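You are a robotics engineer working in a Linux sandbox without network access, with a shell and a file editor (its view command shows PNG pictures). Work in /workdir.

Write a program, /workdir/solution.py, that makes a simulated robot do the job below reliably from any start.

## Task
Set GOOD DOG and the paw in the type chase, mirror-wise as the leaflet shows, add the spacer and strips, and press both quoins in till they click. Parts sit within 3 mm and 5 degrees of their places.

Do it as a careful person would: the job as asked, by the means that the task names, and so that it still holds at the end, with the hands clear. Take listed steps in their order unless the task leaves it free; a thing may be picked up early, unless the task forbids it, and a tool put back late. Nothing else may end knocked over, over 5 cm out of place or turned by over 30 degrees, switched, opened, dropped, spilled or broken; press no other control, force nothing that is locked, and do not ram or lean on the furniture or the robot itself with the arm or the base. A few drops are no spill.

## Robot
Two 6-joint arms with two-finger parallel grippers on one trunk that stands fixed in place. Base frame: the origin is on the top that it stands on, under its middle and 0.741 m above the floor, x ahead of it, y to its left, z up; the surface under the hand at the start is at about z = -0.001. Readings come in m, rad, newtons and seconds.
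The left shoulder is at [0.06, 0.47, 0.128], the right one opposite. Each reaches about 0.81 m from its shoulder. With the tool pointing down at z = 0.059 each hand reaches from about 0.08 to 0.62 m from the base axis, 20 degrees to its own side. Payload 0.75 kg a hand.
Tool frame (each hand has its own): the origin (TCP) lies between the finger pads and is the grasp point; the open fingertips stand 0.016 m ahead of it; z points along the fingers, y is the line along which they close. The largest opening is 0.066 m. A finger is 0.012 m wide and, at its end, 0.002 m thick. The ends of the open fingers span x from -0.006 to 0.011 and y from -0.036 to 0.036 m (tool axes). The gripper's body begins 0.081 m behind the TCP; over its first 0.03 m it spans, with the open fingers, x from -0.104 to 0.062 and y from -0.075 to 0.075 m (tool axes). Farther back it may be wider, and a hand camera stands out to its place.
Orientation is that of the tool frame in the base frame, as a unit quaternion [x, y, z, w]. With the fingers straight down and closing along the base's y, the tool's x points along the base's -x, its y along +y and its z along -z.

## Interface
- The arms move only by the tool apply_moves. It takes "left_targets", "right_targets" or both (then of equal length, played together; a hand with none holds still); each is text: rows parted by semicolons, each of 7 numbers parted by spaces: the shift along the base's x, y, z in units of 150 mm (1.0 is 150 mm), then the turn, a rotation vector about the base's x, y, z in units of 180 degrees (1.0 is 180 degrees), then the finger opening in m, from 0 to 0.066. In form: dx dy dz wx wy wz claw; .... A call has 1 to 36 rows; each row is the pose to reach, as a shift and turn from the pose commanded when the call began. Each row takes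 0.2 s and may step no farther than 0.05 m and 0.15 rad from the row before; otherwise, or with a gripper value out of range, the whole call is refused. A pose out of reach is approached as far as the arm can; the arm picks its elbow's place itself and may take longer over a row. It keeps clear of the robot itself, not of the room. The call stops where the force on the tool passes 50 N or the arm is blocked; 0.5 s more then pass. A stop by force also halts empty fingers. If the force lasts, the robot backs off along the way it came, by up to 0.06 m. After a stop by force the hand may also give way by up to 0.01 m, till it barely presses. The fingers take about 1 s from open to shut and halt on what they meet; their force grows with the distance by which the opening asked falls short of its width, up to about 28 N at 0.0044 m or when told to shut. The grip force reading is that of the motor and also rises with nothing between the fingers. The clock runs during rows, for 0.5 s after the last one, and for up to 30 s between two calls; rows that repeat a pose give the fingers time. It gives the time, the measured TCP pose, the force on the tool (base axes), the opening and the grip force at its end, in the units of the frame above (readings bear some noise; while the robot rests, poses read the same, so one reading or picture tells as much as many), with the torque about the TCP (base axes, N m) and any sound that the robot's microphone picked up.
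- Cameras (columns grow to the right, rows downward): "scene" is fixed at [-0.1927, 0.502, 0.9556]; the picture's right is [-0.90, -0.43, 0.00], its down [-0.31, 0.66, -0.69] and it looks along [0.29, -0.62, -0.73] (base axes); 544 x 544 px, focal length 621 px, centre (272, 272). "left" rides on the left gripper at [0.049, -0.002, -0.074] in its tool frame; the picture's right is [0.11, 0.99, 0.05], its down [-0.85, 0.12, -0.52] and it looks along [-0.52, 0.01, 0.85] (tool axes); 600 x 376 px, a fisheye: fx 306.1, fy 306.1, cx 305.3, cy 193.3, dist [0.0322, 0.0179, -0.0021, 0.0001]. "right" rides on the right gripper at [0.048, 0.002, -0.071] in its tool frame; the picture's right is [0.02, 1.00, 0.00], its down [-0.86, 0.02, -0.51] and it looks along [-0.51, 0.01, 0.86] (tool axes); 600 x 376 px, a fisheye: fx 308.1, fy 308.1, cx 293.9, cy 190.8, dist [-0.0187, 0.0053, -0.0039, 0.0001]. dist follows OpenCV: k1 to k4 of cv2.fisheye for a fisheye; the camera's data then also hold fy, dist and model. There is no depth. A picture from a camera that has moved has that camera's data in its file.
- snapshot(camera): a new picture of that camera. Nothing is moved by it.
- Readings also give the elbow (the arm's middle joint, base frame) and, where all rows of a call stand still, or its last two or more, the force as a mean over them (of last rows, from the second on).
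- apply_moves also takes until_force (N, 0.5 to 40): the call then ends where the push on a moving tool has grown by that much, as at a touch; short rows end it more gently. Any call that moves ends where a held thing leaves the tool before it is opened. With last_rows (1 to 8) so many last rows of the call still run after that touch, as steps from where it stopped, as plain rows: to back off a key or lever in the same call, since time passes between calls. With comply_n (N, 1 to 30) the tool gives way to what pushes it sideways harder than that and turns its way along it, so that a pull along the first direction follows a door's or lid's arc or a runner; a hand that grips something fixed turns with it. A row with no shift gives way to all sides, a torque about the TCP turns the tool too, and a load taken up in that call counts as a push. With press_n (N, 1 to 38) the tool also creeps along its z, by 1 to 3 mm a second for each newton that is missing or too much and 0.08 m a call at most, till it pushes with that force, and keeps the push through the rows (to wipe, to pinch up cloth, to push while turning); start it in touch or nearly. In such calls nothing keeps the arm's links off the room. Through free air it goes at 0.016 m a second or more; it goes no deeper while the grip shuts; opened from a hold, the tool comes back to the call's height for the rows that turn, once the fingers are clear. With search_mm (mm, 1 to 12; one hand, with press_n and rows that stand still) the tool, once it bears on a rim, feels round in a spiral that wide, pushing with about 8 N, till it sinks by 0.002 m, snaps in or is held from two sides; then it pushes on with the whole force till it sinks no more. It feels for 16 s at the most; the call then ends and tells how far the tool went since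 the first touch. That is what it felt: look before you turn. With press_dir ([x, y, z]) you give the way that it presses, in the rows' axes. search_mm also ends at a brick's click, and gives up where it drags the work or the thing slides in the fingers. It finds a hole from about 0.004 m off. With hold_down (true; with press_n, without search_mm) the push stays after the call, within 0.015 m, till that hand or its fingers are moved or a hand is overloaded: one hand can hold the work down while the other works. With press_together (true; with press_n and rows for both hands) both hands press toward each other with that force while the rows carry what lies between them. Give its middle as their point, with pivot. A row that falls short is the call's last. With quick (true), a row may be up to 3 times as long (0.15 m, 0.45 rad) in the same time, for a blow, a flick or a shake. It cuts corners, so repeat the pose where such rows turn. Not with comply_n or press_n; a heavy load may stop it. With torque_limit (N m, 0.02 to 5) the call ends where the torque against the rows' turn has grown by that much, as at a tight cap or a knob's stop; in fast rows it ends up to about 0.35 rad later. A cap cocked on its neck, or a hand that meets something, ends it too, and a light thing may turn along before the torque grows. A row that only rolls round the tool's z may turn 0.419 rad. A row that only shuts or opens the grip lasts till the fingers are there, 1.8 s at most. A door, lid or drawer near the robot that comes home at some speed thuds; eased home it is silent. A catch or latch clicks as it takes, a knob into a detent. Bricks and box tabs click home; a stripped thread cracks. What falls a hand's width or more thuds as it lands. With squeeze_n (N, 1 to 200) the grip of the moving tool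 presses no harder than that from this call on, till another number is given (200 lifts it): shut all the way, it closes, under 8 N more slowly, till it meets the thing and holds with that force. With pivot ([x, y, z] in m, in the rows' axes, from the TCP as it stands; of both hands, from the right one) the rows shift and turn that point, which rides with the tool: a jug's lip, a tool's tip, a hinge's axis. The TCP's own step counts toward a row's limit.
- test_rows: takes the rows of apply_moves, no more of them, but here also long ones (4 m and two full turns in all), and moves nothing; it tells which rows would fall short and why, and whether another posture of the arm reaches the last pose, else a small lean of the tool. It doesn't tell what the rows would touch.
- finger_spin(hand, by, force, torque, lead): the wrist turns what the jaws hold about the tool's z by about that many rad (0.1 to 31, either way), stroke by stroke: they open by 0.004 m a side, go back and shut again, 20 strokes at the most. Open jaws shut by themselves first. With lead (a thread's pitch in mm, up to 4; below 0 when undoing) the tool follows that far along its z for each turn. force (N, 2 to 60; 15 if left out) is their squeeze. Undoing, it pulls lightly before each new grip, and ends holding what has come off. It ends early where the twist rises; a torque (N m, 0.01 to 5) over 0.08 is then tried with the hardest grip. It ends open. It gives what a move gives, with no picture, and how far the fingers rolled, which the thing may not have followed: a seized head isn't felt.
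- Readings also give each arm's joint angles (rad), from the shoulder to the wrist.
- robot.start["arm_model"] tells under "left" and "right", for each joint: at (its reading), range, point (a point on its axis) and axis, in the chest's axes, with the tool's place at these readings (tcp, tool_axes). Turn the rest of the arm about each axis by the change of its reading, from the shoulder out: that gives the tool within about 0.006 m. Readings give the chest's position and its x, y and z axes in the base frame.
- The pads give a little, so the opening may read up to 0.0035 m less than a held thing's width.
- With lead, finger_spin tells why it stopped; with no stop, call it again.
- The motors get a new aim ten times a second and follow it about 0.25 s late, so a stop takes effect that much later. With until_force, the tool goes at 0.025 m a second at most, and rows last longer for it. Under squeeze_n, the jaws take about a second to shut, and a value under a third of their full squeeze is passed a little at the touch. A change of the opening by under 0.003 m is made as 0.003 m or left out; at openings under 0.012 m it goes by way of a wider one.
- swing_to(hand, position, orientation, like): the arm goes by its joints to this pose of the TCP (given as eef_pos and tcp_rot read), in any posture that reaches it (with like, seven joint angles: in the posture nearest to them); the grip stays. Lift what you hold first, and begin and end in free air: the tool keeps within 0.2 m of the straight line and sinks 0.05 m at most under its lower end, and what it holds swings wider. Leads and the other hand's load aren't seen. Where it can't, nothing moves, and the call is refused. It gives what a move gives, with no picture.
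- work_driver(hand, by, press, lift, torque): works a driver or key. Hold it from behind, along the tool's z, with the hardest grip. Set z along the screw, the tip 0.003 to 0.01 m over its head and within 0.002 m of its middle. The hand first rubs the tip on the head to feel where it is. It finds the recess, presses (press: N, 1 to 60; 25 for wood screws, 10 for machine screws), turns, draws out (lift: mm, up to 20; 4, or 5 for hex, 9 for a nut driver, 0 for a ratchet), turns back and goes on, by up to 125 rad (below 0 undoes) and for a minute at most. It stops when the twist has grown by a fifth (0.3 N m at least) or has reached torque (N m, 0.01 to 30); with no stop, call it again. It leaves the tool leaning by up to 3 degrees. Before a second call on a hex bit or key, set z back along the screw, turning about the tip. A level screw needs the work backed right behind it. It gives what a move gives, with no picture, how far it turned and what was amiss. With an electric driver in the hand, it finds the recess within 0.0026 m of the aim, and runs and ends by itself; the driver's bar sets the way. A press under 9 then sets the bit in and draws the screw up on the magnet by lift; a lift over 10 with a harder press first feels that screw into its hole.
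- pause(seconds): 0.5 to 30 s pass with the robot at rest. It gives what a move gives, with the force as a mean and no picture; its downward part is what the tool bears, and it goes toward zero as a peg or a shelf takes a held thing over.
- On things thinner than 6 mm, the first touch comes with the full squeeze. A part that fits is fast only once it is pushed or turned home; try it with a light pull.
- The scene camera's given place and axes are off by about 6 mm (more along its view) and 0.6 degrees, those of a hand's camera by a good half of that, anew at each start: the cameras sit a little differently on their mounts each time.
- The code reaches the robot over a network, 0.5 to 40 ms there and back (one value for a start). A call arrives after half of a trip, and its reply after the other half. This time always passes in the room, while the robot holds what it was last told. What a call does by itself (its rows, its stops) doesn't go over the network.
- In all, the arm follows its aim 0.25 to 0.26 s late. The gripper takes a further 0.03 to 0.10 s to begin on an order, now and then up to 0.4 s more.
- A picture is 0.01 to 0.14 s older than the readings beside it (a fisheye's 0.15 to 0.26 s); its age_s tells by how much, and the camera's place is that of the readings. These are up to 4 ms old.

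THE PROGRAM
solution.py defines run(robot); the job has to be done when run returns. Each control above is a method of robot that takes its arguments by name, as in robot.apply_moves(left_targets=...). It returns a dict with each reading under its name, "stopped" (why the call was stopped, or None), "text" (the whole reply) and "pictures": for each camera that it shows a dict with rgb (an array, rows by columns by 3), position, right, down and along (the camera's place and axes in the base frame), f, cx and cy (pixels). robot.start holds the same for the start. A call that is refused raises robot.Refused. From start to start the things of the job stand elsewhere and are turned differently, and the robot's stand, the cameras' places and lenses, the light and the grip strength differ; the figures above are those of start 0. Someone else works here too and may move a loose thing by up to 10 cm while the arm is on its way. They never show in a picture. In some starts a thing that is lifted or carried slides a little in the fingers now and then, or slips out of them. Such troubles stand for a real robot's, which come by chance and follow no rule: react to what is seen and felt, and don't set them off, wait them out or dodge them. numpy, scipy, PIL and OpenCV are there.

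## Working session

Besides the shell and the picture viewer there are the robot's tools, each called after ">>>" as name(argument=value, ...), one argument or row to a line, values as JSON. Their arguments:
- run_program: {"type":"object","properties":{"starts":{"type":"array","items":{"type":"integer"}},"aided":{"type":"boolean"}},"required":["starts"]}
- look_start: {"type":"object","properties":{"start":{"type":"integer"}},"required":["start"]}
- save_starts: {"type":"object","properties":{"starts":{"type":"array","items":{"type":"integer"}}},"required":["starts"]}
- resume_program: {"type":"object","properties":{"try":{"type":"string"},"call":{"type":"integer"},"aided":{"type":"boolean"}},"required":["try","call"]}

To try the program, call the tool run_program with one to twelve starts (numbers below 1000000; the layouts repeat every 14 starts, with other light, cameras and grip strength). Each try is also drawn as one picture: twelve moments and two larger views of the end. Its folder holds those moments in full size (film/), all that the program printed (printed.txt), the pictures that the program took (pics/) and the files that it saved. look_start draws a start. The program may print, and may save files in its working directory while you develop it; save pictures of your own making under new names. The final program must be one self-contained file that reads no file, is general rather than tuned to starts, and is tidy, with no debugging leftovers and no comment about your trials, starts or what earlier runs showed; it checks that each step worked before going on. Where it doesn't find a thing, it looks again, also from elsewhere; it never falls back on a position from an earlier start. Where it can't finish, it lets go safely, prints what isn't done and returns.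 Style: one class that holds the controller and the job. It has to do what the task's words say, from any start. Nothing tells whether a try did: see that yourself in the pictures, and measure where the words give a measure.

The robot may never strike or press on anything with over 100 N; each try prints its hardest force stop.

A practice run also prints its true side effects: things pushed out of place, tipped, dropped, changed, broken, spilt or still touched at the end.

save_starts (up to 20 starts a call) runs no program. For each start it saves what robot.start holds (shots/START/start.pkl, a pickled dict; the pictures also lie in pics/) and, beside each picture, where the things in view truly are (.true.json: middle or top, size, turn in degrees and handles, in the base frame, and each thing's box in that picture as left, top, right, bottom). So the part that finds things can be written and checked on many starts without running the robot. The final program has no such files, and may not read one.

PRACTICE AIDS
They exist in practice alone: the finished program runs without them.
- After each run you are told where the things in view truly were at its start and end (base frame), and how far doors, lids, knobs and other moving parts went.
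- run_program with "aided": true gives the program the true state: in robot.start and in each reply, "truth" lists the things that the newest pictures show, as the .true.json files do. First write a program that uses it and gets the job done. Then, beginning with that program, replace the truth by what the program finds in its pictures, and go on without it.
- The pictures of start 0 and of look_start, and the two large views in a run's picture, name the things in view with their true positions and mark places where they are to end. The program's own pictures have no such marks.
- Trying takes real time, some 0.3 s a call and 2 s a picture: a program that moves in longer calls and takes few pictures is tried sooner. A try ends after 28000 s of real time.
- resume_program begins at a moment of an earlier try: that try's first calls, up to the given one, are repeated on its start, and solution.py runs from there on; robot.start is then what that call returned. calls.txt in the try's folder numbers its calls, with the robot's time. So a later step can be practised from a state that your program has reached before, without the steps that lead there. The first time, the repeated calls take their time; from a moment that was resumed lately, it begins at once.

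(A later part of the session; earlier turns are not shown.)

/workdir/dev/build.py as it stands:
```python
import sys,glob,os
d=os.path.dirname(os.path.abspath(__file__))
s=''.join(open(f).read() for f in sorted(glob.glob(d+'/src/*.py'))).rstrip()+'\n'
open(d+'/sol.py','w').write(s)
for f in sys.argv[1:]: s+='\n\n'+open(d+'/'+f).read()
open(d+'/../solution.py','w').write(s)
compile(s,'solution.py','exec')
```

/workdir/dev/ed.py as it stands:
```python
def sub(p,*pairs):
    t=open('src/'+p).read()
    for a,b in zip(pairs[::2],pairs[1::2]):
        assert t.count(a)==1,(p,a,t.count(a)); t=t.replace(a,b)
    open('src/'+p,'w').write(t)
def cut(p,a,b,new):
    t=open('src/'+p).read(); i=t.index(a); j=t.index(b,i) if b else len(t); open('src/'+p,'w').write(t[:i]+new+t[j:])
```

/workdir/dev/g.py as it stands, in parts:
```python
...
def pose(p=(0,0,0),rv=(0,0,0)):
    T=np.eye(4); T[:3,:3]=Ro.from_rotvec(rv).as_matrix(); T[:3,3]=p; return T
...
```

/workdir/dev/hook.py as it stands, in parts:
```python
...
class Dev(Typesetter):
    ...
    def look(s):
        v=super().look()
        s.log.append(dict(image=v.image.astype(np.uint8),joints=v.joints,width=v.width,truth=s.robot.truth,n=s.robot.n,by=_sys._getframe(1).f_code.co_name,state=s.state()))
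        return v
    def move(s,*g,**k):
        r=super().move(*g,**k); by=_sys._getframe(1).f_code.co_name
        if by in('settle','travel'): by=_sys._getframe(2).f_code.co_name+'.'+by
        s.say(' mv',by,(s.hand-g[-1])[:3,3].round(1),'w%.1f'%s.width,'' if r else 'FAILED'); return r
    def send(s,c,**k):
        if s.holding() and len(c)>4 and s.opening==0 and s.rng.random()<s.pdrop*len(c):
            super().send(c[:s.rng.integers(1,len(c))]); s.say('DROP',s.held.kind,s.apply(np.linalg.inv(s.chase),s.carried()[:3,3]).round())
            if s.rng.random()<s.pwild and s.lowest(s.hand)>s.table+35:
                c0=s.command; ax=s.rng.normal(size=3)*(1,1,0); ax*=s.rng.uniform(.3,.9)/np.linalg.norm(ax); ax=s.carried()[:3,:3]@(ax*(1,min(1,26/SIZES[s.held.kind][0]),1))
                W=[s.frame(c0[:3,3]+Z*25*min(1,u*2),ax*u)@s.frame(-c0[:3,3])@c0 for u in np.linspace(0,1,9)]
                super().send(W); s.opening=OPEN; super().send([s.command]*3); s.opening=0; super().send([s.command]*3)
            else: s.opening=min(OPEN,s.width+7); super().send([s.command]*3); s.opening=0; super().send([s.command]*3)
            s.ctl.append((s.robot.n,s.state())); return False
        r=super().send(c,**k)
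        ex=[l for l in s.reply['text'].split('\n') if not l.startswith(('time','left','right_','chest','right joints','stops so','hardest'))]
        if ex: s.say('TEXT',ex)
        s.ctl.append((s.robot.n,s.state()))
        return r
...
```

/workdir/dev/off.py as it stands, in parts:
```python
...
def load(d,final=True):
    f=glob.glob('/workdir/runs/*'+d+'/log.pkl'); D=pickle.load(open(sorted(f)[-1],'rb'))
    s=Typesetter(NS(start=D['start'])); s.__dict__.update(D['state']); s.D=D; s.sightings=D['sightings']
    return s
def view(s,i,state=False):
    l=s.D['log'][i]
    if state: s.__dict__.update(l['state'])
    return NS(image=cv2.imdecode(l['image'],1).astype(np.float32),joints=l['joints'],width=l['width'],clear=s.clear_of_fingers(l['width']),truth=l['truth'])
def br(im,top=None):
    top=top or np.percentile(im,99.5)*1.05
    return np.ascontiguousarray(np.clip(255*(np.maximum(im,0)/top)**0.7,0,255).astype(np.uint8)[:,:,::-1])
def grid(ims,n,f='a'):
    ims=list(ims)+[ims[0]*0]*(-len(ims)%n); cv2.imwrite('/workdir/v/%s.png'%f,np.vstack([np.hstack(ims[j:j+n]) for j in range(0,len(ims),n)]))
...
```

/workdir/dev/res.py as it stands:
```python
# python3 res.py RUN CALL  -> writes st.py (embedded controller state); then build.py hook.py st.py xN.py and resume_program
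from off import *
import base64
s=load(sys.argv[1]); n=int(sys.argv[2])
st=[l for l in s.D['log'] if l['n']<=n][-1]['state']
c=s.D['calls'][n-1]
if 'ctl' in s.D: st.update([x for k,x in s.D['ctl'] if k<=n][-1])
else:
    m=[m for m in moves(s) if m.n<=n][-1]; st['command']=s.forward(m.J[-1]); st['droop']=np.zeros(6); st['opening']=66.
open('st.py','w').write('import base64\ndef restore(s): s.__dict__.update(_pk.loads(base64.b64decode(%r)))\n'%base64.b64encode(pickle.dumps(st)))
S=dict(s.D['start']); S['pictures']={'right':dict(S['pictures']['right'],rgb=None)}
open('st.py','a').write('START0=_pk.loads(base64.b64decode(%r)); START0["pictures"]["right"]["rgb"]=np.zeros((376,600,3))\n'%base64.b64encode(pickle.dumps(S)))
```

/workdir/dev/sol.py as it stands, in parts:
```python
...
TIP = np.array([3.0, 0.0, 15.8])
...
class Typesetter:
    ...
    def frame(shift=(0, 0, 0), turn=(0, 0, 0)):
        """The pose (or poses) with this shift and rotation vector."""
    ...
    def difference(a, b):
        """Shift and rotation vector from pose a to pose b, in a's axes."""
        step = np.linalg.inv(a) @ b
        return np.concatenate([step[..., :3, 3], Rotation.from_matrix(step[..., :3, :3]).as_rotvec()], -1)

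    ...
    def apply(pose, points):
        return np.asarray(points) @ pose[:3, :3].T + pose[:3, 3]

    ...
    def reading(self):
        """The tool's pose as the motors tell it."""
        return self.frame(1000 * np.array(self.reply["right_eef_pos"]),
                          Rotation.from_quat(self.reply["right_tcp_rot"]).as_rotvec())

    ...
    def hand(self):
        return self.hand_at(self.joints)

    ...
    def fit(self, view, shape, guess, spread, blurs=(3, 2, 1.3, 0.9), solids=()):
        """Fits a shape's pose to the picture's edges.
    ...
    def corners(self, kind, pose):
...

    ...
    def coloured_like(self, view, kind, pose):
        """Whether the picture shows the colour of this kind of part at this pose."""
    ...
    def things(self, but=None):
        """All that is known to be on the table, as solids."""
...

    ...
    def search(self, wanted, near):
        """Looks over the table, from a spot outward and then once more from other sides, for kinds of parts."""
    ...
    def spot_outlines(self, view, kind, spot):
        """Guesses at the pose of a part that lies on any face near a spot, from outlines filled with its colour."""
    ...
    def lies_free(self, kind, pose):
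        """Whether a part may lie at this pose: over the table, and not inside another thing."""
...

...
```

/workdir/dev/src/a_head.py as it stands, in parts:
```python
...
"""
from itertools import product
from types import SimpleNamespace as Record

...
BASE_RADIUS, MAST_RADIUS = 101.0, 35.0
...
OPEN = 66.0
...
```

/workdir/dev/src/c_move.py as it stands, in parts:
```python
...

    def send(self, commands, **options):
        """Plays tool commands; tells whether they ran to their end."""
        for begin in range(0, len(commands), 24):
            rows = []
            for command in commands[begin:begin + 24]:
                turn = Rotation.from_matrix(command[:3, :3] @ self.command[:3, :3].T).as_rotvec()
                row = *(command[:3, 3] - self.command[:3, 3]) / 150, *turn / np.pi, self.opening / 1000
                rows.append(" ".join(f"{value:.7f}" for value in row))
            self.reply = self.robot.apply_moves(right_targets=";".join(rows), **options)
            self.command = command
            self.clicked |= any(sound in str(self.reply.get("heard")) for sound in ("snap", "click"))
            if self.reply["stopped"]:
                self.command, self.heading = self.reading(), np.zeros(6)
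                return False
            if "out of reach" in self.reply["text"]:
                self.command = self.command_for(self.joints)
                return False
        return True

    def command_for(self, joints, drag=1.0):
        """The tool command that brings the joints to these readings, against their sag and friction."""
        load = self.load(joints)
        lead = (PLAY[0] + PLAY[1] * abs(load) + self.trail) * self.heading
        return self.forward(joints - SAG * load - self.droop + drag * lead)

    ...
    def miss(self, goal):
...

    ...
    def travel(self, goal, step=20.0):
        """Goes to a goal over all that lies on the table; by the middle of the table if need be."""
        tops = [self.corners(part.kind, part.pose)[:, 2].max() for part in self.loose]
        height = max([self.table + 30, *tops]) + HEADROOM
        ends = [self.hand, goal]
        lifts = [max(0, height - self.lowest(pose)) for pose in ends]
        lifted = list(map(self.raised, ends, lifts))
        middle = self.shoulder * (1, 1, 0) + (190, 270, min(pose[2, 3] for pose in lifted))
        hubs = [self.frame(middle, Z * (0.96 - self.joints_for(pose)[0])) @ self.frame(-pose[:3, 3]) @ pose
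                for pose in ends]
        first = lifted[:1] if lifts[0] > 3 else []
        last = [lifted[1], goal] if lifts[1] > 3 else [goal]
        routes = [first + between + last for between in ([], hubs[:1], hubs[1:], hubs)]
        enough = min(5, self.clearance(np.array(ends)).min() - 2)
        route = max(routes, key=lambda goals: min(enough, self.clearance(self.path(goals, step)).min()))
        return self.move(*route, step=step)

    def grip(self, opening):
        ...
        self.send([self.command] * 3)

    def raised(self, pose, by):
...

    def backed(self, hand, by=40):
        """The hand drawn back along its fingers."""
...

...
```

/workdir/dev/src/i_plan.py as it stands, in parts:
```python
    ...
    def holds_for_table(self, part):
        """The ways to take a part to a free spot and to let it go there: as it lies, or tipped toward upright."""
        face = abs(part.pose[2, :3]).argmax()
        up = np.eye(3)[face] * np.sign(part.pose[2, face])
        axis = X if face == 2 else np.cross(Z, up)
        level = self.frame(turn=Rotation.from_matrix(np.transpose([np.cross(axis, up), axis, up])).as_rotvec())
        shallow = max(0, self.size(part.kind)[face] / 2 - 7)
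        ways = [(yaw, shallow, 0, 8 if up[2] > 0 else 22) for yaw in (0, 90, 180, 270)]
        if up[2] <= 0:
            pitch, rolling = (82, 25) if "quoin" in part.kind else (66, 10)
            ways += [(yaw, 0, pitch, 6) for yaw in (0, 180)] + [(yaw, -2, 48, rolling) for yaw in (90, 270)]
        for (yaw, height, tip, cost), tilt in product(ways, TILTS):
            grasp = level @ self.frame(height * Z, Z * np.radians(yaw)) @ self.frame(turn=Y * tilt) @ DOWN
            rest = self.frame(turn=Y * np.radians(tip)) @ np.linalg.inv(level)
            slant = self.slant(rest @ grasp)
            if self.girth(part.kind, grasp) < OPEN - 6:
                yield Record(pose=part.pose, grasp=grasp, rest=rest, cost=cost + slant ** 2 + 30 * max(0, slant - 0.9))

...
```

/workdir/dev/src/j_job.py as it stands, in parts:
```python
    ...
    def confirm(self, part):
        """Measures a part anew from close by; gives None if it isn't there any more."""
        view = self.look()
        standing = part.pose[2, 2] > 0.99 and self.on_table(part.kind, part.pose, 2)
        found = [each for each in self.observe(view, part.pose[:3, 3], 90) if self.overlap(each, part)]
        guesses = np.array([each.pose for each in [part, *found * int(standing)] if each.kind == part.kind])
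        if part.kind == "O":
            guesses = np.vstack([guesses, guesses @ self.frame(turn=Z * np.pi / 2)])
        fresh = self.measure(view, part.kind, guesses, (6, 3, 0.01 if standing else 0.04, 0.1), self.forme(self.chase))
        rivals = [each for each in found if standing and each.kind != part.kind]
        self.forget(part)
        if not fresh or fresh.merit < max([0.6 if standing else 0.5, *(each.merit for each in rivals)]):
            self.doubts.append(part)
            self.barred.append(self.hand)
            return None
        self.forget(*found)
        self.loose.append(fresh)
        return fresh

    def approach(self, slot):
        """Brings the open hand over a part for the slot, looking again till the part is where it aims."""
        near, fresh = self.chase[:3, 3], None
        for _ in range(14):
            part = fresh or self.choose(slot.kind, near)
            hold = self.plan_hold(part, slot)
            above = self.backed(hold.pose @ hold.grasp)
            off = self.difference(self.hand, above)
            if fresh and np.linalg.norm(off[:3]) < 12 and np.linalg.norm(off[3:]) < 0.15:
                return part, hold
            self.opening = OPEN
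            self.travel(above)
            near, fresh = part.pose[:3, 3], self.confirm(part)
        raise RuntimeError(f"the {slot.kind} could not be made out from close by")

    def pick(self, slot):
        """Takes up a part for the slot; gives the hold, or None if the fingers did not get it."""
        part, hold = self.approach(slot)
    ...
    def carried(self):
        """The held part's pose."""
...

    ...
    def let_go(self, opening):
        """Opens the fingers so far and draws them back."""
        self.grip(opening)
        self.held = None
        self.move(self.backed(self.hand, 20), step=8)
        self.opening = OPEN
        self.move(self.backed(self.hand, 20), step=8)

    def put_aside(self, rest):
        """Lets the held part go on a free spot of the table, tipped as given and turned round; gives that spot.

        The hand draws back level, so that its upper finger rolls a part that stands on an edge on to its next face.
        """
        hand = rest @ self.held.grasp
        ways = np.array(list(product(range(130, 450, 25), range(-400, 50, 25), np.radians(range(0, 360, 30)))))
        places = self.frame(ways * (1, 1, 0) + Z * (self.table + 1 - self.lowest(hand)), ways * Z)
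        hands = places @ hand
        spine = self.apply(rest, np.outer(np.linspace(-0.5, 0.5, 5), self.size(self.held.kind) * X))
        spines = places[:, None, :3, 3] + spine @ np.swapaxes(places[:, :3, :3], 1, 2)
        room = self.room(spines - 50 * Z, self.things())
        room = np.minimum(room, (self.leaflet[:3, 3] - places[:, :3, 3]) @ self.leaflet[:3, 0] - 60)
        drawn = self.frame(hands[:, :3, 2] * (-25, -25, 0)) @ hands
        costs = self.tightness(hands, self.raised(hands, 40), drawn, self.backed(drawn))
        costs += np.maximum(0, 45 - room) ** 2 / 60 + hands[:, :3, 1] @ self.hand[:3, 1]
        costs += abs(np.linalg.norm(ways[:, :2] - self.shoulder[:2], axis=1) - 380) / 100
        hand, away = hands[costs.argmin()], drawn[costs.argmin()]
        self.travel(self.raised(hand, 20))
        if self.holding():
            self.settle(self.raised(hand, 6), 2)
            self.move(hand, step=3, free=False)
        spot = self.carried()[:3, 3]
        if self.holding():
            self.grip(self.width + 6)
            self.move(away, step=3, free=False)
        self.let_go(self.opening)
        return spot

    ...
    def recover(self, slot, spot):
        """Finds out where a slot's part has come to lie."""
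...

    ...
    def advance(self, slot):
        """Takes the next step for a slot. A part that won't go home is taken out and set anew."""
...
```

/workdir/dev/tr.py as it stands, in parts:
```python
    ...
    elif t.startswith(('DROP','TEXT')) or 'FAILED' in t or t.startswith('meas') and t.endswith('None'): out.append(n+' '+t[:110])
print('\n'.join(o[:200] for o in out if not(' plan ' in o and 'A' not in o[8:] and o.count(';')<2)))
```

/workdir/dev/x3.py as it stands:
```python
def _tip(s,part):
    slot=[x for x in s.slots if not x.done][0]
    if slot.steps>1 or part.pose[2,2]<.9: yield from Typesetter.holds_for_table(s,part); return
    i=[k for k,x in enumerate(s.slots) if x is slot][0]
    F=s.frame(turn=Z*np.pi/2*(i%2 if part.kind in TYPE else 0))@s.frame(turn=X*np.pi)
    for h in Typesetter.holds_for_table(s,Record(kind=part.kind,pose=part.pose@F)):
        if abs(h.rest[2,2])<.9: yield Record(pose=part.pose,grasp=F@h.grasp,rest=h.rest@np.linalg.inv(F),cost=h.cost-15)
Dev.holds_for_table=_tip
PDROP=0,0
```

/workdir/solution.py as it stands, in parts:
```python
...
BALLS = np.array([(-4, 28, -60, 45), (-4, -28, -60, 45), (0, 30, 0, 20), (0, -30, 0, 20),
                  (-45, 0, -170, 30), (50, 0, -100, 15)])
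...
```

```bash
cd /workdir/dev && cat ../runs/022_*/trace.txt | grep "travel \[" | python3 -c "
import sys,re,numpy as np
d=np.array([np.linalg.norm(np.array(re.search(r'travel \[(.*?)\]',l)[1].split(),float)) for l in sys.stdin]); print(len(d),np.percentile(d,[50,90,99,100]))"
sed -n '/^\[54[0-9]\//,/^\[552\//p' ../runs/024_start160/trace.txt | grep -E "plan|confirm|watch" | cut -c1-110;  sed -n '/^\[364\//,/^\[379\//p' ../runs/024_start159/trace.txt | cut -c1-90 | tail -9
python3 res.py 024_start159 377
cat > x4.py <<'E'
def main(s):
    def t(m):
        s.look(); x=[x for x in s.robot.truth if 'spacer' in x['name']]; print(m,s.hand[:3,3].round(1),'%.1f'%s.width,x and (x[0]['centre'],x[0]['tilt'],x[0]['foot_top_z']))
    print(s.table); t('held'); h=s.hand; s.grip(s.width+6); t('open')
    for d in (3,6,9,12):
        s.move(s.frame(h[:3,2]*(-d,-d,0))@h,step=3,free=False); t(d)
E
python3 build.py hook.py st.py x4.py
```

```text
587 [1.14891253 2.0904545  3.3258731  4.48776113]
[540/107 1170s] plan O [ 127. -105.   12.] cost 3.6 tilt 47 yaw 57 clear 20 spare 14 
[543/108 1178s] meas confirm O ('0.71/1.00', '-0.1 0.6 -2.7 1.7 1.6 89.8')
[543/108 1178s] plan O [ 128. -102.   12.] cost 2.8 tilt 51 yaw 57 clear 12 spare 14 
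[552/109 1195s] meas watch_grasp O ('0.59/0.69', '0.6 2.5 3.3 6.5 -0.7 -0.4')
[367/84 808s]  mv pick.settle [0.2 0.2 0.4] w29.9 
[368/84 810s]  mv pick.settle [-1.2  0.5 -0.4] w29.9 
[369/84 812s]  mv pick.settle [-0.8 -0.7 -0.5] w29.9 
[370/84 813s]  mv pick.settle [-0.1  0.1  0.2] w29.9 
[372/84 817s]  mv pick [ 0.3  1.  -0. ] w15.0 
[375/84 829s]  mv put_aside.travel [-0.8 -1.  -0.4] w15.0 
[376/84 830s]  mv put_aside.settle [-0.9 -0.3  1. ] w15.0 
[377/84 832s]  mv put_aside [-0.2  0.9  0.6] w15.0 
[379/84 835s] TEXT ["right hand out of reach, approached as far as the arm can: row 8 (row
```

>>> resume_program(
  try="024_start159",
  call=377,
  aided=true,
)

```text
start 159: the program ran to its end; ended at 840 s after 11 calls; force stops 0; side effects: the hand isn't clear of type reglet; picture: runs/025_start159/film.png
truly, at the start (base frame, m): letter d block middle [0.114, -0.323, 0.003], turned -84.0 degrees; letter o block middle [0.202, -0.149, 0.003], turned 15.0 degrees; letter o block middle [0.155, -0.275, 0.003], turned 111.0 degrees; letter g block middle [0.272, -0.054, 0.003], turned -82.0 degrees; paw type block middle [0.169, -0.203, 0.003], turned 115.0 degrees; letter g block middle [0.321, -0.055, 0.003], turned -150.0 degrees; letter o block middle [0.283, -0.002, 0.003], turned -98.0 degrees; letter d block middle [0.248, -0.438, 0.003], turned -8.0 degrees; blue line spacer middle [0.351, 0.042, 0.001], turned -102.0 degrees; short wooden strip middle [0.234, -0.297, 0.001], turned -131.0 degrees; long wooden strip middle [0.416, 0.042, 0.001], turned -59.0 degrees; short quoin middle [0.408, -0.27, 0.003], turned -118.0 degrees; long quoin middle [0.402, -0.393, 0.003], turned -70.0 degrees; blue card dog middle [0.303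, 0.154, 0.007], turned 81.0 degrees; red card dog middle [0.255, 0.155, 0.007], turned -92.0 degrees; green card dog middle [0.208, 0.161, 0.007], turned -92.0 degrees
truly, at the end (base frame, m): letter d block middle [0.333, -0.119, 0.009], turned -96.0 degrees; letter o block middle [0.33, -0.142, 0.009], turned 84.0 degrees; letter o block middle [0.155, -0.275, 0.003], turned 111.0 degrees; letter g block middle [0.325, -0.19, 0.009], turned -96.0 degrees; paw type block middle [0.169, -0.203, 0.003], turned 115.0 degrees; letter g block middle [0.135, -0.12, 0.004], turned -120.0 degrees; letter o block middle [0.328, -0.166, 0.009], turned -96.0 degrees; letter d block middle [0.248, -0.438, 0.003], turned -8.0 degrees; blue line spacer middle [0.21, -0.054, -0.002], turned 30.0 degrees; short wooden strip middle [0.234, -0.297, 0.001], turned -131.0 degrees; long wooden strip middle [0.416, 0.042, 0.001], turned -59.0 degrees; short quoin middle [0.408, -0.27, 0.003], turned -118.0 degrees; long quoin middle [0.402, -0.393, 0.003], turned -70.0 degrees; green card dog middle [0.208, 0.161, 0.007], turned -92.0 degrees; red card dog middle [0.255, 0.155, 0.007], turned -92.0 degrees; blue card dog middle [0.303, 0.154, 0.007], turned 81.0 degrees
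-7.4923911203132825
held [205.7 -50.2   2.7] 15.0 ([0.207, -0.048, 0.003], 138, [-0.008, 0.013])
open [206.3 -51.2   3.8] 20.3 ([0.21, -0.054, -0.002], 90, [-0.008, 0.004])
3 [206.3 -50.9   3.8] 20.3 ([0.21, -0.054, -0.002], 90, [-0.008, 0.004])
6 [205.6 -48.8   3.7] 20.3 ([0.21, -0.054, -0.002], 90, [-0.008, 0.004])
9 [204.8 -46.2   3.6] 20.3 ([0.21, -0.054, -0.002], 90, [-0.008, 0.004])
12 [204.2 -43.8   3.9] 20.2 ([0.21, -0.054, -0.002], 90, [-0.008, 0.004])
real 7 cpu 0 looks 6
```

```bash
cd /workdir/dev && cat > t.py <<'E'
from off import *
for nm in ('024_start159','024_start160'):
    s=load(nm); last=0
    for n,k,a,o in s.D['calls']:
        if k=='apply_moves' and 'out of reach' in o['text'] and n>last+5:
            s.reply=o; h=s.hand; W=s.apply(h,-(s.links[2]+TIP[2])*Z); last=n
            print(n,'tip',h[:3,3].round(),'wrist',W.round(),'elbow',np.round(o['right_elbow'],2),s.joints,'left',o['left_eef_pos'])
J=[]
for f in glob.glob('../runs/02[234]_*'):
    s=load(f.split('/')[-1])
    J+=[np.array(o['right_joint angles'])[5:] for n,k,a,o in s.D['calls'] if k=='apply_moves' and 'out of reach' not in o['text']]
J=np.array(J)
for a in np.arange(-3,3.1,0.5): m=abs(J[:,1]-a)<.25; print(a,m.sum() and J[m,0].max(),end=' | ')
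E
python3 t.py
```

```text
379 tip [203. -43.   4.] wrist [104.  86. 146.] elbow [ 0.08 -0.19  0.26] [ 1.5   0.93  1.01 -0.55  1.84 -2.1 ] left [0.332, 0.42, 0.3342]
320 tip [ 158. -276.   40.] wrist [  -3. -276.  184.] elbow [ 0.05 -0.44  0.43] [ 1.89 -0.09  2.65 -0.92  1.13 -2.11] left [0.395, 0.4704, 0.203]
863 tip [ 154. -128.   11.] wrist [132.  32. 154.] elbow [ 0.09 -0.22  0.31] [ 1.44  0.75  1.36 -0.23  1.86 -1.65] left [0.3948, 0.4707, 0.2027]
-3.0 2.084 | -2.5 2.032 | -2.0 1.843 | -1.5 1.901 | -1.0 1.799 | -0.5 1.927 | 0.0 2.016 | 0.5 2.023 | 1.0 2.039 | 1.5 1.609 | 2.0 1.166 | 2.5 1.965 | 3.0 2.012 | 
```

```bash
cd /workdir/dev && cat > t.py <<'E'
from off import *
for nm in ('024_start159','024_start160','023_start154','023_start155'):
    s=load(nm); last=0
    for n,k,a,o in s.D['calls']:
        if k=='apply_moves' and 'out of reach' in o['text'] and n>last+5:
            s.reply=o; h=s.hand; last=n; c=min([np.zeros(2),s.shoulder[:2]],key=lambda c:np.linalg.norm(c-h[:2,3])); I=np.linalg.inv(h)
            print(n,c,[s.apply(I,(*c,z)).round() for z in (20,70,120)],(np.linalg.norm(s.apply(h,BALLS[:,:3])[:,:2]-c,axis=1)-BALLS[:,3]).round())
E
python3 t.py; ls; grep -l test_rows ../runs/*/solution.py
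```

```text
379 [0. 0.] [array([-143.,  -78., -129.]), array([-140.,  -41., -162.]), array([-136.,   -3., -195.])] [138. 118. 201. 175.  64. 188.]
320 [  59.9 -470. ] [array([-195.,  -78.,  -60.]), array([-194.,  -41.,  -93.]), array([-194.,   -4., -126.])] [158. 148. 207. 189. 122. 230.]
863 [0. 0.] [array([-143.,  -79., -116.]), array([-140.,  -42., -150.]), array([-136.,   -4., -183.])] [132. 113. 194. 168.  62. 185.]
688 [0. 0.] [array([  79.,  100., -103.]), array([  37.,  100., -130.]), array([  -6.,  100., -156.])] [ 63. 106. 127. 164.  70.  87.]
521 [0. 0.] [array([ 121.,    6., -173.]), array([  79.,    6., -201.]), array([  37.,    5., -228.])] [120. 122. 193. 194.  63.  85.]
549 [0. 0.] [array([  71.,  101., -116.]), array([  26.,  101., -140.]), array([ -18.,  100., -163.])] [ 67. 109. 133. 169.  69.  89.]
ba.pkl
ba.py
ba2.pkl
ba2.py
base0.py
build.py
cam.py
det.pkl
ed.py
fing.py
g.py
gl.pkl
hook.py
kin.py
leaf.py
off.py
res.py
sol.py
src
src_022
st.py
stats.py
t.py
t2.py
t3.py
tr.py
trk.py
truth.pkl
x1.py
x2.py
x3.py
x4.py
../runs/021_start0/solution.py
```

```bash
cd /workdir/dev && python3 - <<'E'
from ed import *
sub('a_head.py','from itertools import product\n','import re\nfrom itertools import product\n')
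cut('c_move.py','    def send(self','    def command_for','''    def send(self, commands):
        """Plays tool commands; tells whether they ran to their end."""
        for begin in range(0, len(commands), 24):
            poses = np.array([self.command, *commands[begin:begin + 24]])
            shifts = (poses[1:] - self.command)[:, :3, 3] / 150
            turns = Rotation.from_matrix(poses[1:, :3, :3] @ self.command[:3, :3].T).as_rotvec() / np.pi
            rows = [" ".join(f"{value:.7f}" for value in (*shift, *turn, self.opening / 1000))
                    for shift, turn in zip(shifts, turns)]
            self.reply = self.robot.apply_moves(right_targets=";".join(rows))
            self.command = poses[-1]
            self.clicked |= any(sound in str(self.reply.get("heard")) for sound in ("snap", "click"))
            if self.reply["stopped"]:
                self.command, self.heading = self.reading(), np.zeros(6)
                return False
            if short := re.search(r"row (\\d+):.*?short by ([\\d.]+) m and ([\\d.]+) rad", self.reply["text"]):
                asked, before = poses[int(short[1])], poses[int(short[1]) - 1]
                back = self.difference(asked, before).reshape(2, 3)
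                back *= (1000 * float(short[2]) + 200 * float(short[3])) / (np.linalg.norm(back, axis=1) @ (1, 200) + 0.1)
                self.command = asked @ self.frame(*back)
                return False
        return True

''')
sub('c_move.py','''                back *= (1000 * float(short[2]) + 200 * float(short[3])) / (np.linalg.norm(back, axis=1) @ (1, 200) + 0.1)
                self.command = asked @ self.frame(*back)
''','''                lack = 1000 * float(short[2]) + 200 * float(short[3])
                self.command = asked @ self.frame(*back * lack / (np.linalg.norm(back, axis=1) @ (1, 200) + 0.1))
''','''        if "out of reach" in self.reply["text"]:
            self.barred.append(goals[-1])
        if done and free:
''','''        if not done:
            self.barred.append(goals[-1])
        elif free:
''','''        return self.move(*route, step=step)
''','''        if self.move(*route, step=step) and self.miss(goal) > 7:
            self.command = self.command_for(self.joints)
            self.move(goal, step=6)
''','''        """Goes to a goal over all that lies on the table; by the middle of the table if need be."""
''','''        """Goes to a goal in free air, over all that lies on the table; by the table's middle if need be.

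        If it ends far off, the arm's last command is not known rightly, and is reckoned anew from where it rests.
        """
''')
sub('i_plan.py','(yaw, -2, 48, rolling)','(yaw, -2.5, 54, rolling)')
sub('j_job.py','''        if part.kind == "O":
            guesses''','''        if part.kind == "O" and part.pose[2, 2] > 0.9:
            guesses''','''        near, fresh = self.chase[:3, 3], None
''','''        near, fresh, sightings = self.chase[:3, 3], None, 0
''','''            self.travel(above)
            near, fresh = part.pose[:3, 3], self.confirm(part)
''','''            self.travel(above)
            if sightings == 3:
                return part, hold
            near, fresh = part.pose[:3, 3], self.confirm(part)
            sightings = sightings + 1 if fresh else 0
''','''        self.move(self.backed(self.hand, 20), step=8)
        self.opening = OPEN
        self.move(self.backed(self.hand, 20), step=8)
''','''        if self.move(self.backed(self.hand, 20), step=8):
            self.opening = OPEN
            self.move(self.backed(self.hand, 20), step=8)
''','''        costs += abs(np.linalg.norm(ways[:, :2] - self.shoulder[:2], axis=1) - 380) / 100
''','''        costs += abs(np.linalg.norm(ways[:, :2] - self.shoulder[:2], axis=1) - 380) / 100
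        for post, radius in (((0, 0), MAST_RADIUS), (self.shoulder[:2], BASE_RADIUS)):
            costs += np.maximum(0, radius + 135 - np.linalg.norm(self.backed(hands, 140)[:, :2, 3] - post, axis=1)) / 4
''','self.grip(self.width + 6)','self.grip(self.width + 3.5)')
t=open('hook.py').read().replace("def send(s,c,**k)","def send(s,c)").replace("super().send(c,**k)","super().send(c)"); open('hook.py','w').write(t)
E
python3 res.py 024_start159 372
cat > x4.py <<'E'
def main(s):
    sl=s.slots[4]; g=s.held.grasp; P=Record(kind='spacer',pose=s.raised(s.carried(),-20))
    h=min([h for h in s.holds_for_table(P) if h.cost<20],key=lambda h:np.abs(h.grasp-g)[:3,:3].sum())
    s.recover(sl,s.put_aside(h.rest))
    for x in s.slots[5:9]: x.done=True
    s.slots[4].done=True
    for sl in s.slots[9:]:
        for i in range(4):
            sl.steps+=1; s.advance(sl); p=[p for p in s.loose if p.kind==sl.kind]
            if i and p and p[0].pose[2,2]>.9 or sl.seen is not None: break
            if p and p[0].pose[2,2]>.9: sl.steps=0
        sl.done=True
E
python3 build.py hook.py st.py x4.py x3.py
```

```text
(no output)
```

>>> resume_program(
  try="024_start159",
  call=372,
  aided=true,
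)

```text
start 159: the program ran to its end; ended at 2048 s after 738 calls; force stops 1, the hardest at 57 N; side effects: none; picture: runs/026_start159/film.png
truly, at the start (base frame, m): letter d block middle [0.114, -0.323, 0.003], turned -84.0 degrees; letter o block middle [0.202, -0.149, 0.003], turned 15.0 degrees; letter o block middle [0.155, -0.275, 0.003], turned 111.0 degrees; letter g block middle [0.272, -0.054, 0.003], turned -82.0 degrees; paw type block middle [0.169, -0.203, 0.003], turned 115.0 degrees; letter g block middle [0.321, -0.055, 0.003], turned -150.0 degrees; letter o block middle [0.283, -0.002, 0.003], turned -98.0 degrees; letter d block middle [0.248, -0.438, 0.003], turned -8.0 degrees; blue line spacer middle [0.351, 0.042, 0.001], turned -102.0 degrees; short wooden strip middle [0.234, -0.297, 0.001], turned -131.0 degrees; long wooden strip middle [0.416, 0.042, 0.001], turned -59.0 degrees; short quoin middle [0.408, -0.27, 0.003], turned -118.0 degrees; long quoin middle [0.402, -0.393, 0.003], turned -70.0 degrees; blue card dog middle [0.303, 0.154, 0.007], turned 81.0 degrees; red card dog middle [0.255, 0.155, 0.007], turned -92.0 degrees; green card dog middle [0.208, 0.161, 0.007], turned -92.0 degrees
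truly, at the end (base frame, m): letter d block middle [0.333, -0.119, 0.009], turned -96.0 degrees; letter o block middle [0.33, -0.142, 0.009], turned 84.0 degrees; letter o block middle [0.155, -0.275, 0.003], turned 111.0 degrees; letter g block middle [0.325, -0.19, 0.009], turned -96.0 degrees; paw type block middle [0.169, -0.203, 0.003], turned 115.0 degrees; letter g block middle [0.135, -0.12, 0.004], turned -120.0 degrees; letter o block middle [0.328, -0.166, 0.009], turned -96.0 degrees; letter d block middle [0.248, -0.438, 0.003], turned -8.0 degrees; blue line spacer middle [0.176, -0.025, -0.002], turned -90.0 degrees; short wooden strip middle [0.212, -0.353, -0.001], turned -121.0 degrees; long wooden strip middle [0.416, 0.042, 0.001], turned -59.0 degrees; short quoin middle [0.308, -0.305, 0.003], turned -88.0 degrees; long quoin middle [0.295, -0.02, -0.001], turned -137.0 degrees; blue card dog middle [0.303, 0.154, 0.007], turned 81.0 degrees; red card dog middle [0.255, 0.155, 0.007], turned -92.0 degrees; green card dog middle [0.208, 0.161, 0.007], turned -92.0 degrees
real 899 cpu 158 looks 301
```

```bash
cd /workdir/dev && python3 tr.py 026_start159
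```

```text
17/3 TRACE spacer  [174 -26  -1] up[0 1 0] 0.88 | true [176 -25  -2] 90
17 plan short strip: t0 y49 c62 A54; t0 y49 c61 A54
41/8 TRACE short strip  None | true [ 212 -353   -1] 90
47 plan short strip: t1 y60 c40 ; t12 y59 c26 ; t12 y60 c41 
241/105 TRACE short strip  None | true [ 212 -353   -1] 90
250/109 TRACE short strip  None | true [ 212 -353   -1] 90
262/113 TRACE short strip  None | true [ 212 -353   -1] 90
271/117 TRACE short strip  [ 457 -354   26] up[ 0 -1  1] 0.57 | true [ 212 -353   -1] 90
272 TEXT ['stopped in row 14 (right hand): the force on the tool passed its limit at 57 N (the readings are from a
272 mv approach.travel [-4.2 -0.2 21.4] w65.8 FAILED
273 meas confirm short strip None
342/151 TRACE short strip  None | true [ 212 -353   -1] 90
352/155 TRACE short strip  None | true [ 212 -353   -1] 90
360/159 TRACE short strip  None | true [ 212 -353   -1] 90
368/163 TRACE short strip  [ 333 -174   29] up[ 0  0 -1] 0.56 | true [ 212 -353   -1] 90
368 plan short strip: t20 y87 c67 A54; t42 y79 c5 
458/207 TRACE short strip  [216 259   8] up[ 0  0 -1] 0.68 | true [ 212 -353   -1] 90
458 plan short strip: t19 y79 c-200 A54
462 meas confirm short strip None
467 TEXT ['stopped in row 12 (right hand): the arm was blocked; the commanded pose is now the measured one']
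467 mv look_at.travel [ -0.9  53.2 -13.8] w65.8 FAILED
469 TEXT ['right hand out of reach, approached as far as the arm can: row 1 (row 1: joint 3 at its end (1 is at th
469 mv look_at.travel [-11.3 145.2 -21.4] w65.8 FAILED
471 TEXT ['right hand out of reach, approached as far as the arm can: row 1 (row 1: joint 3 at its end (1 is at th
471 mv look_at.travel [103.1 182.9 -15.2] w65.8 FAILED
473 TEXT ['right hand out of reach, approached as far as the arm can: row 2 (row 2: joint 3 at its end (1 is at th
473 mv look_at.travel [-106.2  135.1   -7.2] w65.8 FAILED
475 TEXT ['right hand out of reach, approached as far as the arm can: row 3 (row 3: joint 3 at its end (1 is at th
475 mv look_at.travel [-167.5  132.6    7.6] w65.8 FAILED
477 TEXT ['right hand out of reach, approached as far as the arm can: row 2 (row 2: joint 3 at its end (1 is at th
477 mv look_at.travel [-64.5 288.7  14. ] w65.8 FAILED
479 TEXT ['right hand out of reach, approached as far as the arm can: row 2 (row 2: joint 3 at its end (1 is at th
479 mv look_at.travel [ 44.9 278.5  29.6] w65.8 FAILED
481 TEXT ['right hand out of reach, approached as far as the arm can: row 2 (row 2: joint 3 at its end (1 is at th
481 mv look_at.travel [141.5 250.4  39.2] w65.8 FAILED
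483 TEXT ['right hand out of reach, approached as far as the arm can: row 2 (row 2: joint 3 at its end (1 is at th
483 mv look_at.travel [223.6 254.4  52.8] w65.8 FAILED
485 TEXT ['stopped in row 22 (right hand): the arm was blocked; the commanded pose is now the measured one']
485 mv look_at.travel [ 85.9 327.   84.3] w65.8 FAILED
487 TEXT ['right hand out of reach, approached as far as the arm can: row 1 (row 1: joint 3, 5 at its end (1 is at
487 mv look_at.travel [-25.9 381.6  71.4] w65.8 FAILED
489 TEXT ['right hand out of reach, approached as far as the arm can: row 1 (row 1: joint 3, 5 at its end (1 is at
489 mv look_at.travel [-83.8 407.7  71.3] w65.8 FAILED
491 TEXT ['right hand out of reach, approached as far as the arm can: row 1 (row 1: joint 3, 5 at its end (1 is at
491 mv look_at.travel [-193.8  227.7   71.3] w65.8 FAILED
493 TEXT ['right hand out of reach, approached as far as the arm can: row 1 (row 1: joint 3, 5 at its end (1 is at
493 mv look_at.travel [-193.8  407.7   71.3] w65.8 FAILED
495 TEXT ['right hand out of reach, approached as far as the arm can: row 1 (row 1: joint 3, 5 at its end (1 is at
495 mv look_at.travel [-112.7  199.6  144.7] w65.8 FAILED
497 TEXT ['right hand out of reach, approached as far as the arm can: row 6 (row 6: joint 3 at its end (1 is at th
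497 mv look_at.travel [  0.8 -53.9 106.2] w65.8 FAILED
499 TEXT ['right hand out of reach, approached as far as the arm can: row 1 (row 1: joint 3 at its end (1 is at th
499 mv look_at.travel [-4.1 55.9 88.8] w65.8 FAILED
501 TEXT ['right hand out of reach, approached as far as the arm can: row 1 (row 1: joint 3 at its end (1 is at th
501 mv look_at.travel [ 92.9  51.3 100.3] w65.8 FAILED
503 TEXT ['right hand out of reach, approached as far as the arm can: row 3 (row 3: joint 3 at its end (1 is at th
503 mv look_at.travel [-85.2  44.6  95.1] w65.8 FAILED
505 TEXT ['right hand out of reach, approached as far as the arm can: row 1 (row 1: the arm is stretched; short by
505 mv look_at.travel [-166.7   61.3   93.8] w65.8 FAILED
531/241 TRACE short strip  [215 252  11] up[ 0  0 -1] 0.61 | true [ 212 -353   -1] 90
531 plan short strip: t14 y80 c-200 A54
535 meas confirm short strip None
542 TEXT ['stopped in row 13 (right hand): the arm was blocked; the commanded pose is now the measured one']
542 mv look_at.travel [21.5 52.3 13.1] w65.8 FAILED
544 TEXT ['right hand out of reach, approached as far as the arm can: row 1 (row 1: joint 3, 5 at its end (1 is at
544 mv look_at.travel [108.8  82.3  13.1] w65.8 FAILED
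546 TEXT ['right hand out of reach, approached as far as the arm can: row 1 (row 1: joint 3, 5 at its end (1 is at
546 mv look_at.travel [-88.5  52.3  13.1] w65.8 FAILED
548 TEXT ['right hand out of reach, approached as far as the arm can: row 1 (row 1: joint 3, 5 at its end (1 is at
548 mv look_at.travel [-180.5   68.5   12.8] w65.8 FAILED
550 TEXT ['right hand out of reach, approached as far as the arm can: row 1 (row 1: joint 3, 5 at its end (1 is at
550 mv look_at.travel [-82.9 232.   19.9] w65.8 FAILED
552 TEXT ['right hand out of reach, approached as far as the arm can: row 1 (row 1: joint 3, 5 at its end (1 is at
552 mv look_at.travel [ 27.1 232.   20.1] w65.8 FAILED
554 TEXT ['right hand out of reach, approached as far as the arm can: row 1 (row 1: joint 3, 5 at its end (1 is at
554 mv look_at.travel [134.  214.1  13.8] w65.8 FAILED
556 TEXT ['right hand out of reach, approached as far as the arm can: row 1 (row 1: joint 3, 5 at its end (1 is at
556 mv look_at.travel [230.4 223.   22.3] w65.8 FAILED
558 TEXT ['right hand out of reach, approached as far as the arm can: row 1 (row 1: joint 3, 5 at its end (1 is at
558 mv look_at.travel [ 87.5 332.   39.1] w65.8 FAILED
560 TEXT ['right hand out of reach, approached as far as the arm can: row 1 (row 1: joint 3, 5 at its end (1 is at
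560 mv look_at.travel [-24.8 385.3  24.6] w65.8 FAILED
562 TEXT ['right hand out of reach, approached as far as the arm can: row 1 (row 1: joint 3, 5 at its end (1 is at
562 mv look_at.travel [-82.5 411.8  22.6] w65.8 FAILED
564 TEXT ['right hand out of reach, approached as far as the arm can: row 2 (row 2: joint 3, 5 at its end (1 is at
564 mv look_at.travel [-180.   229.2   32.9] w65.8 FAILED
566 TEXT ['right hand out of reach, approached as far as the arm can: row 1 (row 1: joint 3, 5 at its end (1 is at
566 mv look_at.travel [-178.8  407.6   35.6] w65.8 FAILED
568 TEXT ['right hand out of reach, approached as far as the arm can: row 1 (row 1: joint 3, 5 at its end (1 is at
568 mv look_at.travel [-88.8 207.6 114.6] w65.8 FAILED
570 TEXT ['right hand out of reach, approached as far as the arm can: row 1 (row 1: the arm is stretched; short by
570 mv look_at.travel [ 26.8 -72.4 122.2] w65.8 FAILED
576 TEXT ['stopped in row 11 (right hand): the arm was blocked; the commanded pose is now the measured one']
576 mv look_at.travel [ 2.  47.1 -4.6] w65.8 FAILED
578 TEXT ['right hand out of reach, approached as far as the arm can: row 1 (row 1: joint 3, 5 at its end (1 is at
578 mv look_at.travel [-188.    53.3   -4.6] w65.8 FAILED
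580 TEXT ['right hand out of reach, approached as far as the arm can: row 2 (row 2: joint 3, 5 at its end (1 is at
580 mv look_at.travel [-274.9   59.7    8.3] w65.8 FAILED
582 TEXT ['right hand out of reach, approached as far as the arm can: row 1 (row 1: joint 3, 5 at its end (1 is at
582 mv look_at.travel [-295.9  236.    11.1] w65.8 FAILED
584 TEXT ['right hand out of reach, approached as far as the arm can: row 1 (row 1: joint 3, 5 at its end (1 is at
584 mv look_at.travel [-75.5 235.9  11.1] w65.8 FAILED
586 TEXT ['right hand out of reach, approached as far as the arm can: row 1 (row 1: joint 3, 5 at its end (1 is at
586 mv look_at.travel [ 34.4 236.   11. ] w65.8 FAILED
588 TEXT ['right hand out of reach, approached as far as the arm can: row 1 (row 1: joint 3, 5 at its end (1 is at
588 mv look_at.travel [125.4 245.7  12.3] w65.8 FAILED
590 TEXT ['right hand out of reach, approached as far as the arm can: row 1 (row 1: joint 3, 5 at its end (1 is at
590 mv look_at.travel [  7.7 368.5  18.1] w65.8 FAILED
592 TEXT ['right hand out of reach, approached as far as the arm can: row 1 (row 1: joint 3, 5 at its end (1 is at
592 mv look_at.travel [-93.4 400.4  19.3] w65.8 FAILED
594 TEXT ['right hand out of reach, approached as far as the arm can: row 1 (row 1: joint 3, 5 at its end (1 is at
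594 mv look_at.travel [-182.2  415.3   28.2] w65.8 FAILED
596 TEXT ['right hand out of reach, approached as far as the arm can: row 2 (row 2: joint 3, 5 at its end (1 is at
596 mv look_at.travel [-279.   411.8   46.7] w65.8 FAILED
598 TEXT ['right hand out of reach, approached as far as the arm can: row 1 (row 1: the arm is stretched; short by
598 mv look_at.travel [ -40.9 -135.9   82.2] w65.8 FAILED
602 TEXT ['right hand out of reach, approached as far as the arm can: row 1 (row 1: the arm is stretched; short by
602 mv look_at.travel [ -24.9 -141.2   81.5] w65.8 FAILED
603/275 TRACE short strip  [373 169  13] up[0 1 0] 0.72 | true [ 212 -353   -1] 90
603 plan short strip: t37 y0 c27 A54
604 TEXT ['right hand out of reach, approached as far as the arm can: row 1 (row 1: the arm is stretched; short by
604 mv approach.travel [-198.9 -105.5  113. ] w65.8 FAILED
605 plan short strip: t45 y-6 c3 A54
606 TEXT ['right hand out of reach, approached as far as the arm can: row 1 (row 1: the arm is stretched; short by
606 mv approach.travel [-193.1 -106.   116.3] w65.8 FAILED
607 plan short strip: t37 y180 c9 A54
608 TEXT ['right hand out of reach, approached as far as the arm can: row 1 (row 1: the arm is stretched; short by
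608 mv approach.travel [-197.6 -104.2  112.7] w65.8 FAILED
609 plan short strip: t41 y-4 c14 A54
610 TEXT ['right hand out of reach, approached as far as the arm can: row 1 (row 1: the arm is stretched; short by
610 mv approach.travel [-195.4 -104.6  114. ] w65.8 FAILED
611 TEXT ['right hand out of reach, approached as far as the arm can: row 1 (row 1: the arm is stretched; short by
611 mv pick.settle [-205.8 -117.5  132.2] w29.8 FAILED
613 TEXT ['right hand out of reach, approached as far as the arm can: row 1 (row 1: the arm is stretched; short by
613 mv let_go [ -0.4  -2.6 -19.8] w29.8 FAILED
613 plan long strip: t36 y121 c-4 A62
614 TEXT ['right hand out of reach, approached as far as the arm can: row 1 (row 1: the arm is stretched; short by
614 mv approach.travel [-258.8   25.5  125.5] w65.8 FAILED
616 TEXT ['right hand out of reach, approached as far as the arm can: row 1 (row 1: the arm is stretched; short by
616 mv approach.travel [-271.3   59.7  119.4] w65.8 FAILED
617 plan long strip: t36 y120 c-6 A62; t24 y121 c-12 ; t36 y121 c-4 A62; t24 y121 c-12 
630 TEXT ['stopped in row 10 (right hand): the arm was blocked; the commanded pose is now the measured one']
630 mv approach.travel [-21.   31.3  20.6] w65.8 FAILED
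632 TEXT ['right hand out of reach, approached as far as the arm can: row 1 (row 1: joint 2, 3 at its end (1 is at
632 mv approach.travel [-20.3  29.8  15.9] w65.8 FAILED
634 TEXT ['right hand out of reach, approached as far as the arm can: row 1 (row 1: joint 2, 3 at its end (1 is at
634 mv approach.travel [-21.   31.8  17.4] w65.8 FAILED
635 TEXT ['right hand out of reach, approached as far as the arm can: row 1 (row 1: joint 2, 3 at its end (1 is at
635 mv pick.settle [-15.5  23.2  40.2] w26.9 FAILED
638 TEXT ['right hand out of reach, approached as far as the arm can: row 1 (row 1: the arm is stretched; short by
638 mv let_go [ -4.8   7.1 -17.9] w65.8 FAILED
638 plan short quoin: t36 y63 c14 A46; t36 y62 c14 A46
669/289 TRACE short quoin  [ 333 -305   -3] up[0 1 0] 0.71 | true [ 336 -304   -1] 90
669 plan short quoin: t31 y-93 c15 A52; t29 y-94 c18 A52
699/294 TRACE short quoin  [ 305 -306    2] up[0 0 1] 0.76 | true [ 308 -305    3] 0
699 plan long quoin: t24 y21 c36 A58; t24 y21 c38 A58
729/299 TRACE long quoin  [293 -21  -2] up[0 1 0] 0.71 | true [295 -20  -1] 90
729 plan long quoin: t30 y134 c49 A52; t36 y134 c11 A46
```

```bash
cd /workdir/dev && python3 - <<'E'
t=open('tr.py').read()
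t=t.replace("print('\\n'.join(o[:200] for o in out if not(' plan ' in o and 'A' not in o[8:] and o.count(';')<2)))","""out=[o[:150] for o in out if not(' plan ' in o and 'A' not in o[8:] and o.count(';')<2) and 'heard: snap' not in o]
bad=[i for i,o in enumerate(out) if 'FAILED' in o or 'TEXT' in o]
out=[o for i,o in enumerate(out) if i not in bad[8:]]
print('\\n'.join(out[:45])); print('(%d lines, %d bad)'%(len(out),len(bad))) if len(bad)>8 or len(out)>45 else 0""")
open('tr.py','w').write(t)
E
sed -n '/^\[41\//,/^\[75\//p' ../runs/026_start159/trace.txt | grep -v "mv look_at" | cut -c1-100 | head -24
cat > t.py <<'E'
from off import *
s=load('026_start159'); s.robot.start=load('024_start159').robot.start
grid([br(view(s,i).image) for i in (5,6,7,8)],2)
E
sed -i 's/s=Typesetter(NS(start=D\[.start.\])); s.__dict__/s=Typesetter(NS(start=D["start"])); s.__dict__/' off.py; python3 t.py
```

```text
[41/8 900s] TRACE short strip [ 205. -350.    4.] None 8s [([0.212, -0.353, -0.001], 90)]
[41/8 900s] STEP short strip 2 None
[47/11 915s] plan short strip [ 209. -353.   -4.] cost 0.8 tilt 1 yaw 60 clear 40 spare 14 
[48/11 920s]  mv approach.travel [1.1 0.2 0.7] w65.8 
[49/12 920s] meas confirm short strip ('0.48/0.72', '-1.3 -1.1 3.1 -0.0 0.0 -0.3')
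```

View /workdir/v/a.png

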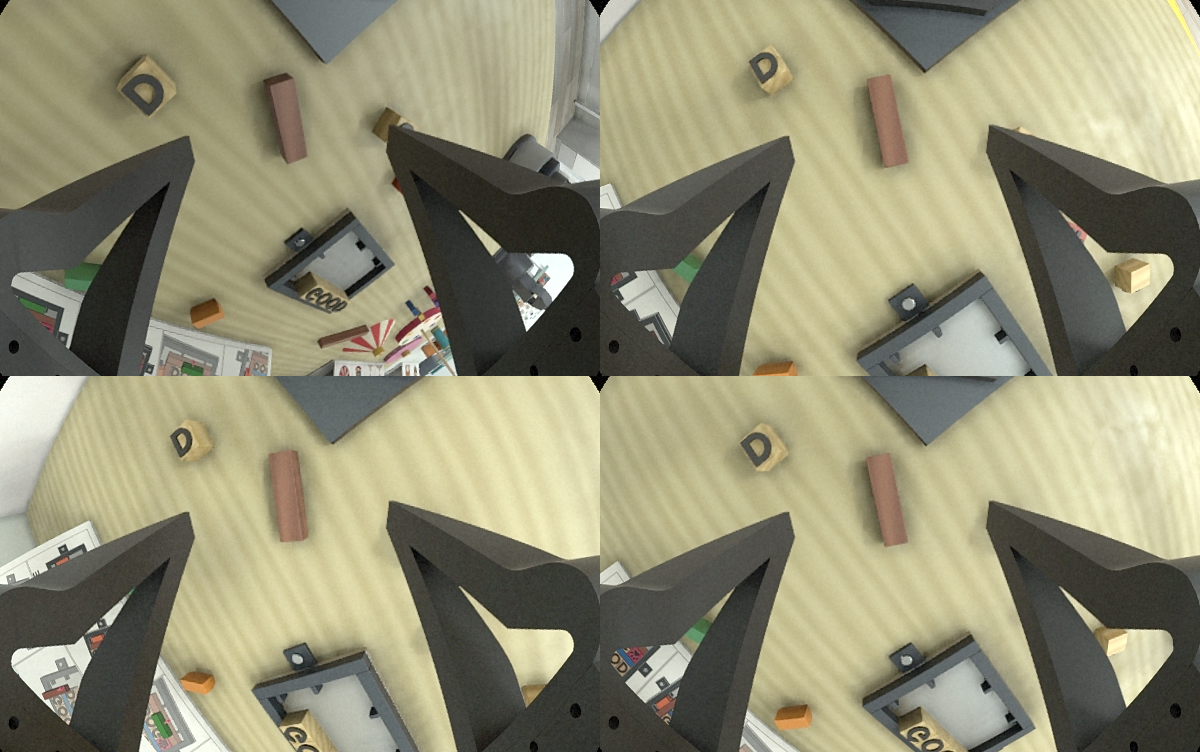

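```bash
cd /workdir/dev && cat > t.py <<'E'
from off import *
s=load('026_start159'); V=[view(s,i,True) for i in (5,6,7,8)][::-1]; kind='short strip'; spot=np.array([205,-350,s.table+10])
G=s.spot_outlines(V[0],kind,spot)
for g in G[:5]:
    f=s.fit(V[0],s.shapes[kind],g,(8,10,.25,.2),(4,3,2,1.3,.9),s.things())
    print(g[:3,3].round(),g[2,:3],'->',f.pose[:3,3].round(),f.pose[2,:3],'%.2f'%f.merit,s.lies_free(kind,f.pose),s.coloured_like(V[0],kind,f.pose),'%.1f'%(s.corners(kind,f.pose)[:,2].min()-s.table))
print(s.table,s.scale,[t for t in V[0].truth if 'short wood' in t['name']])
E
python3 t.py
```

```text
[ 207. -354.    1.] [0. 0. 1.] -> [ 208. -355.   10.] [-0.26  0.06  0.96] 0.45 True True 1.0
[ 207. -355.   13.] [0. 0. 1.] -> [ 207. -356.   21.] [-0.39  0.01  0.92] 0.59 True True 8.7
[ 208. -354.    1.] [0. 0. 1.] -> [ 208. -355.    8.] [-0.24  0.02  0.97] 0.47 True True 0.4
[ 208. -355.   11.] [0. 1. 0.] -> [ 208. -352.   -1.] [ 0.01  0.98 -0.22] 0.89 True True -2.5
[ 256. -244.    1.] [0. 0. 1.] -> [ 258. -240.    3.] [ 0.03 -0.17  0.99] 0.51 False False 0.2
-7.4923911203132825 0.9487918560578834 [{'name': 'short wooden strip', 'centre': [0.212, -0.353, -0.001], 'size': [0.061, 0.013, 0.016], 'yaw': -121.0, 'tilt': 90, 'foot_top_z': [-0.008, 0.006]}]
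```

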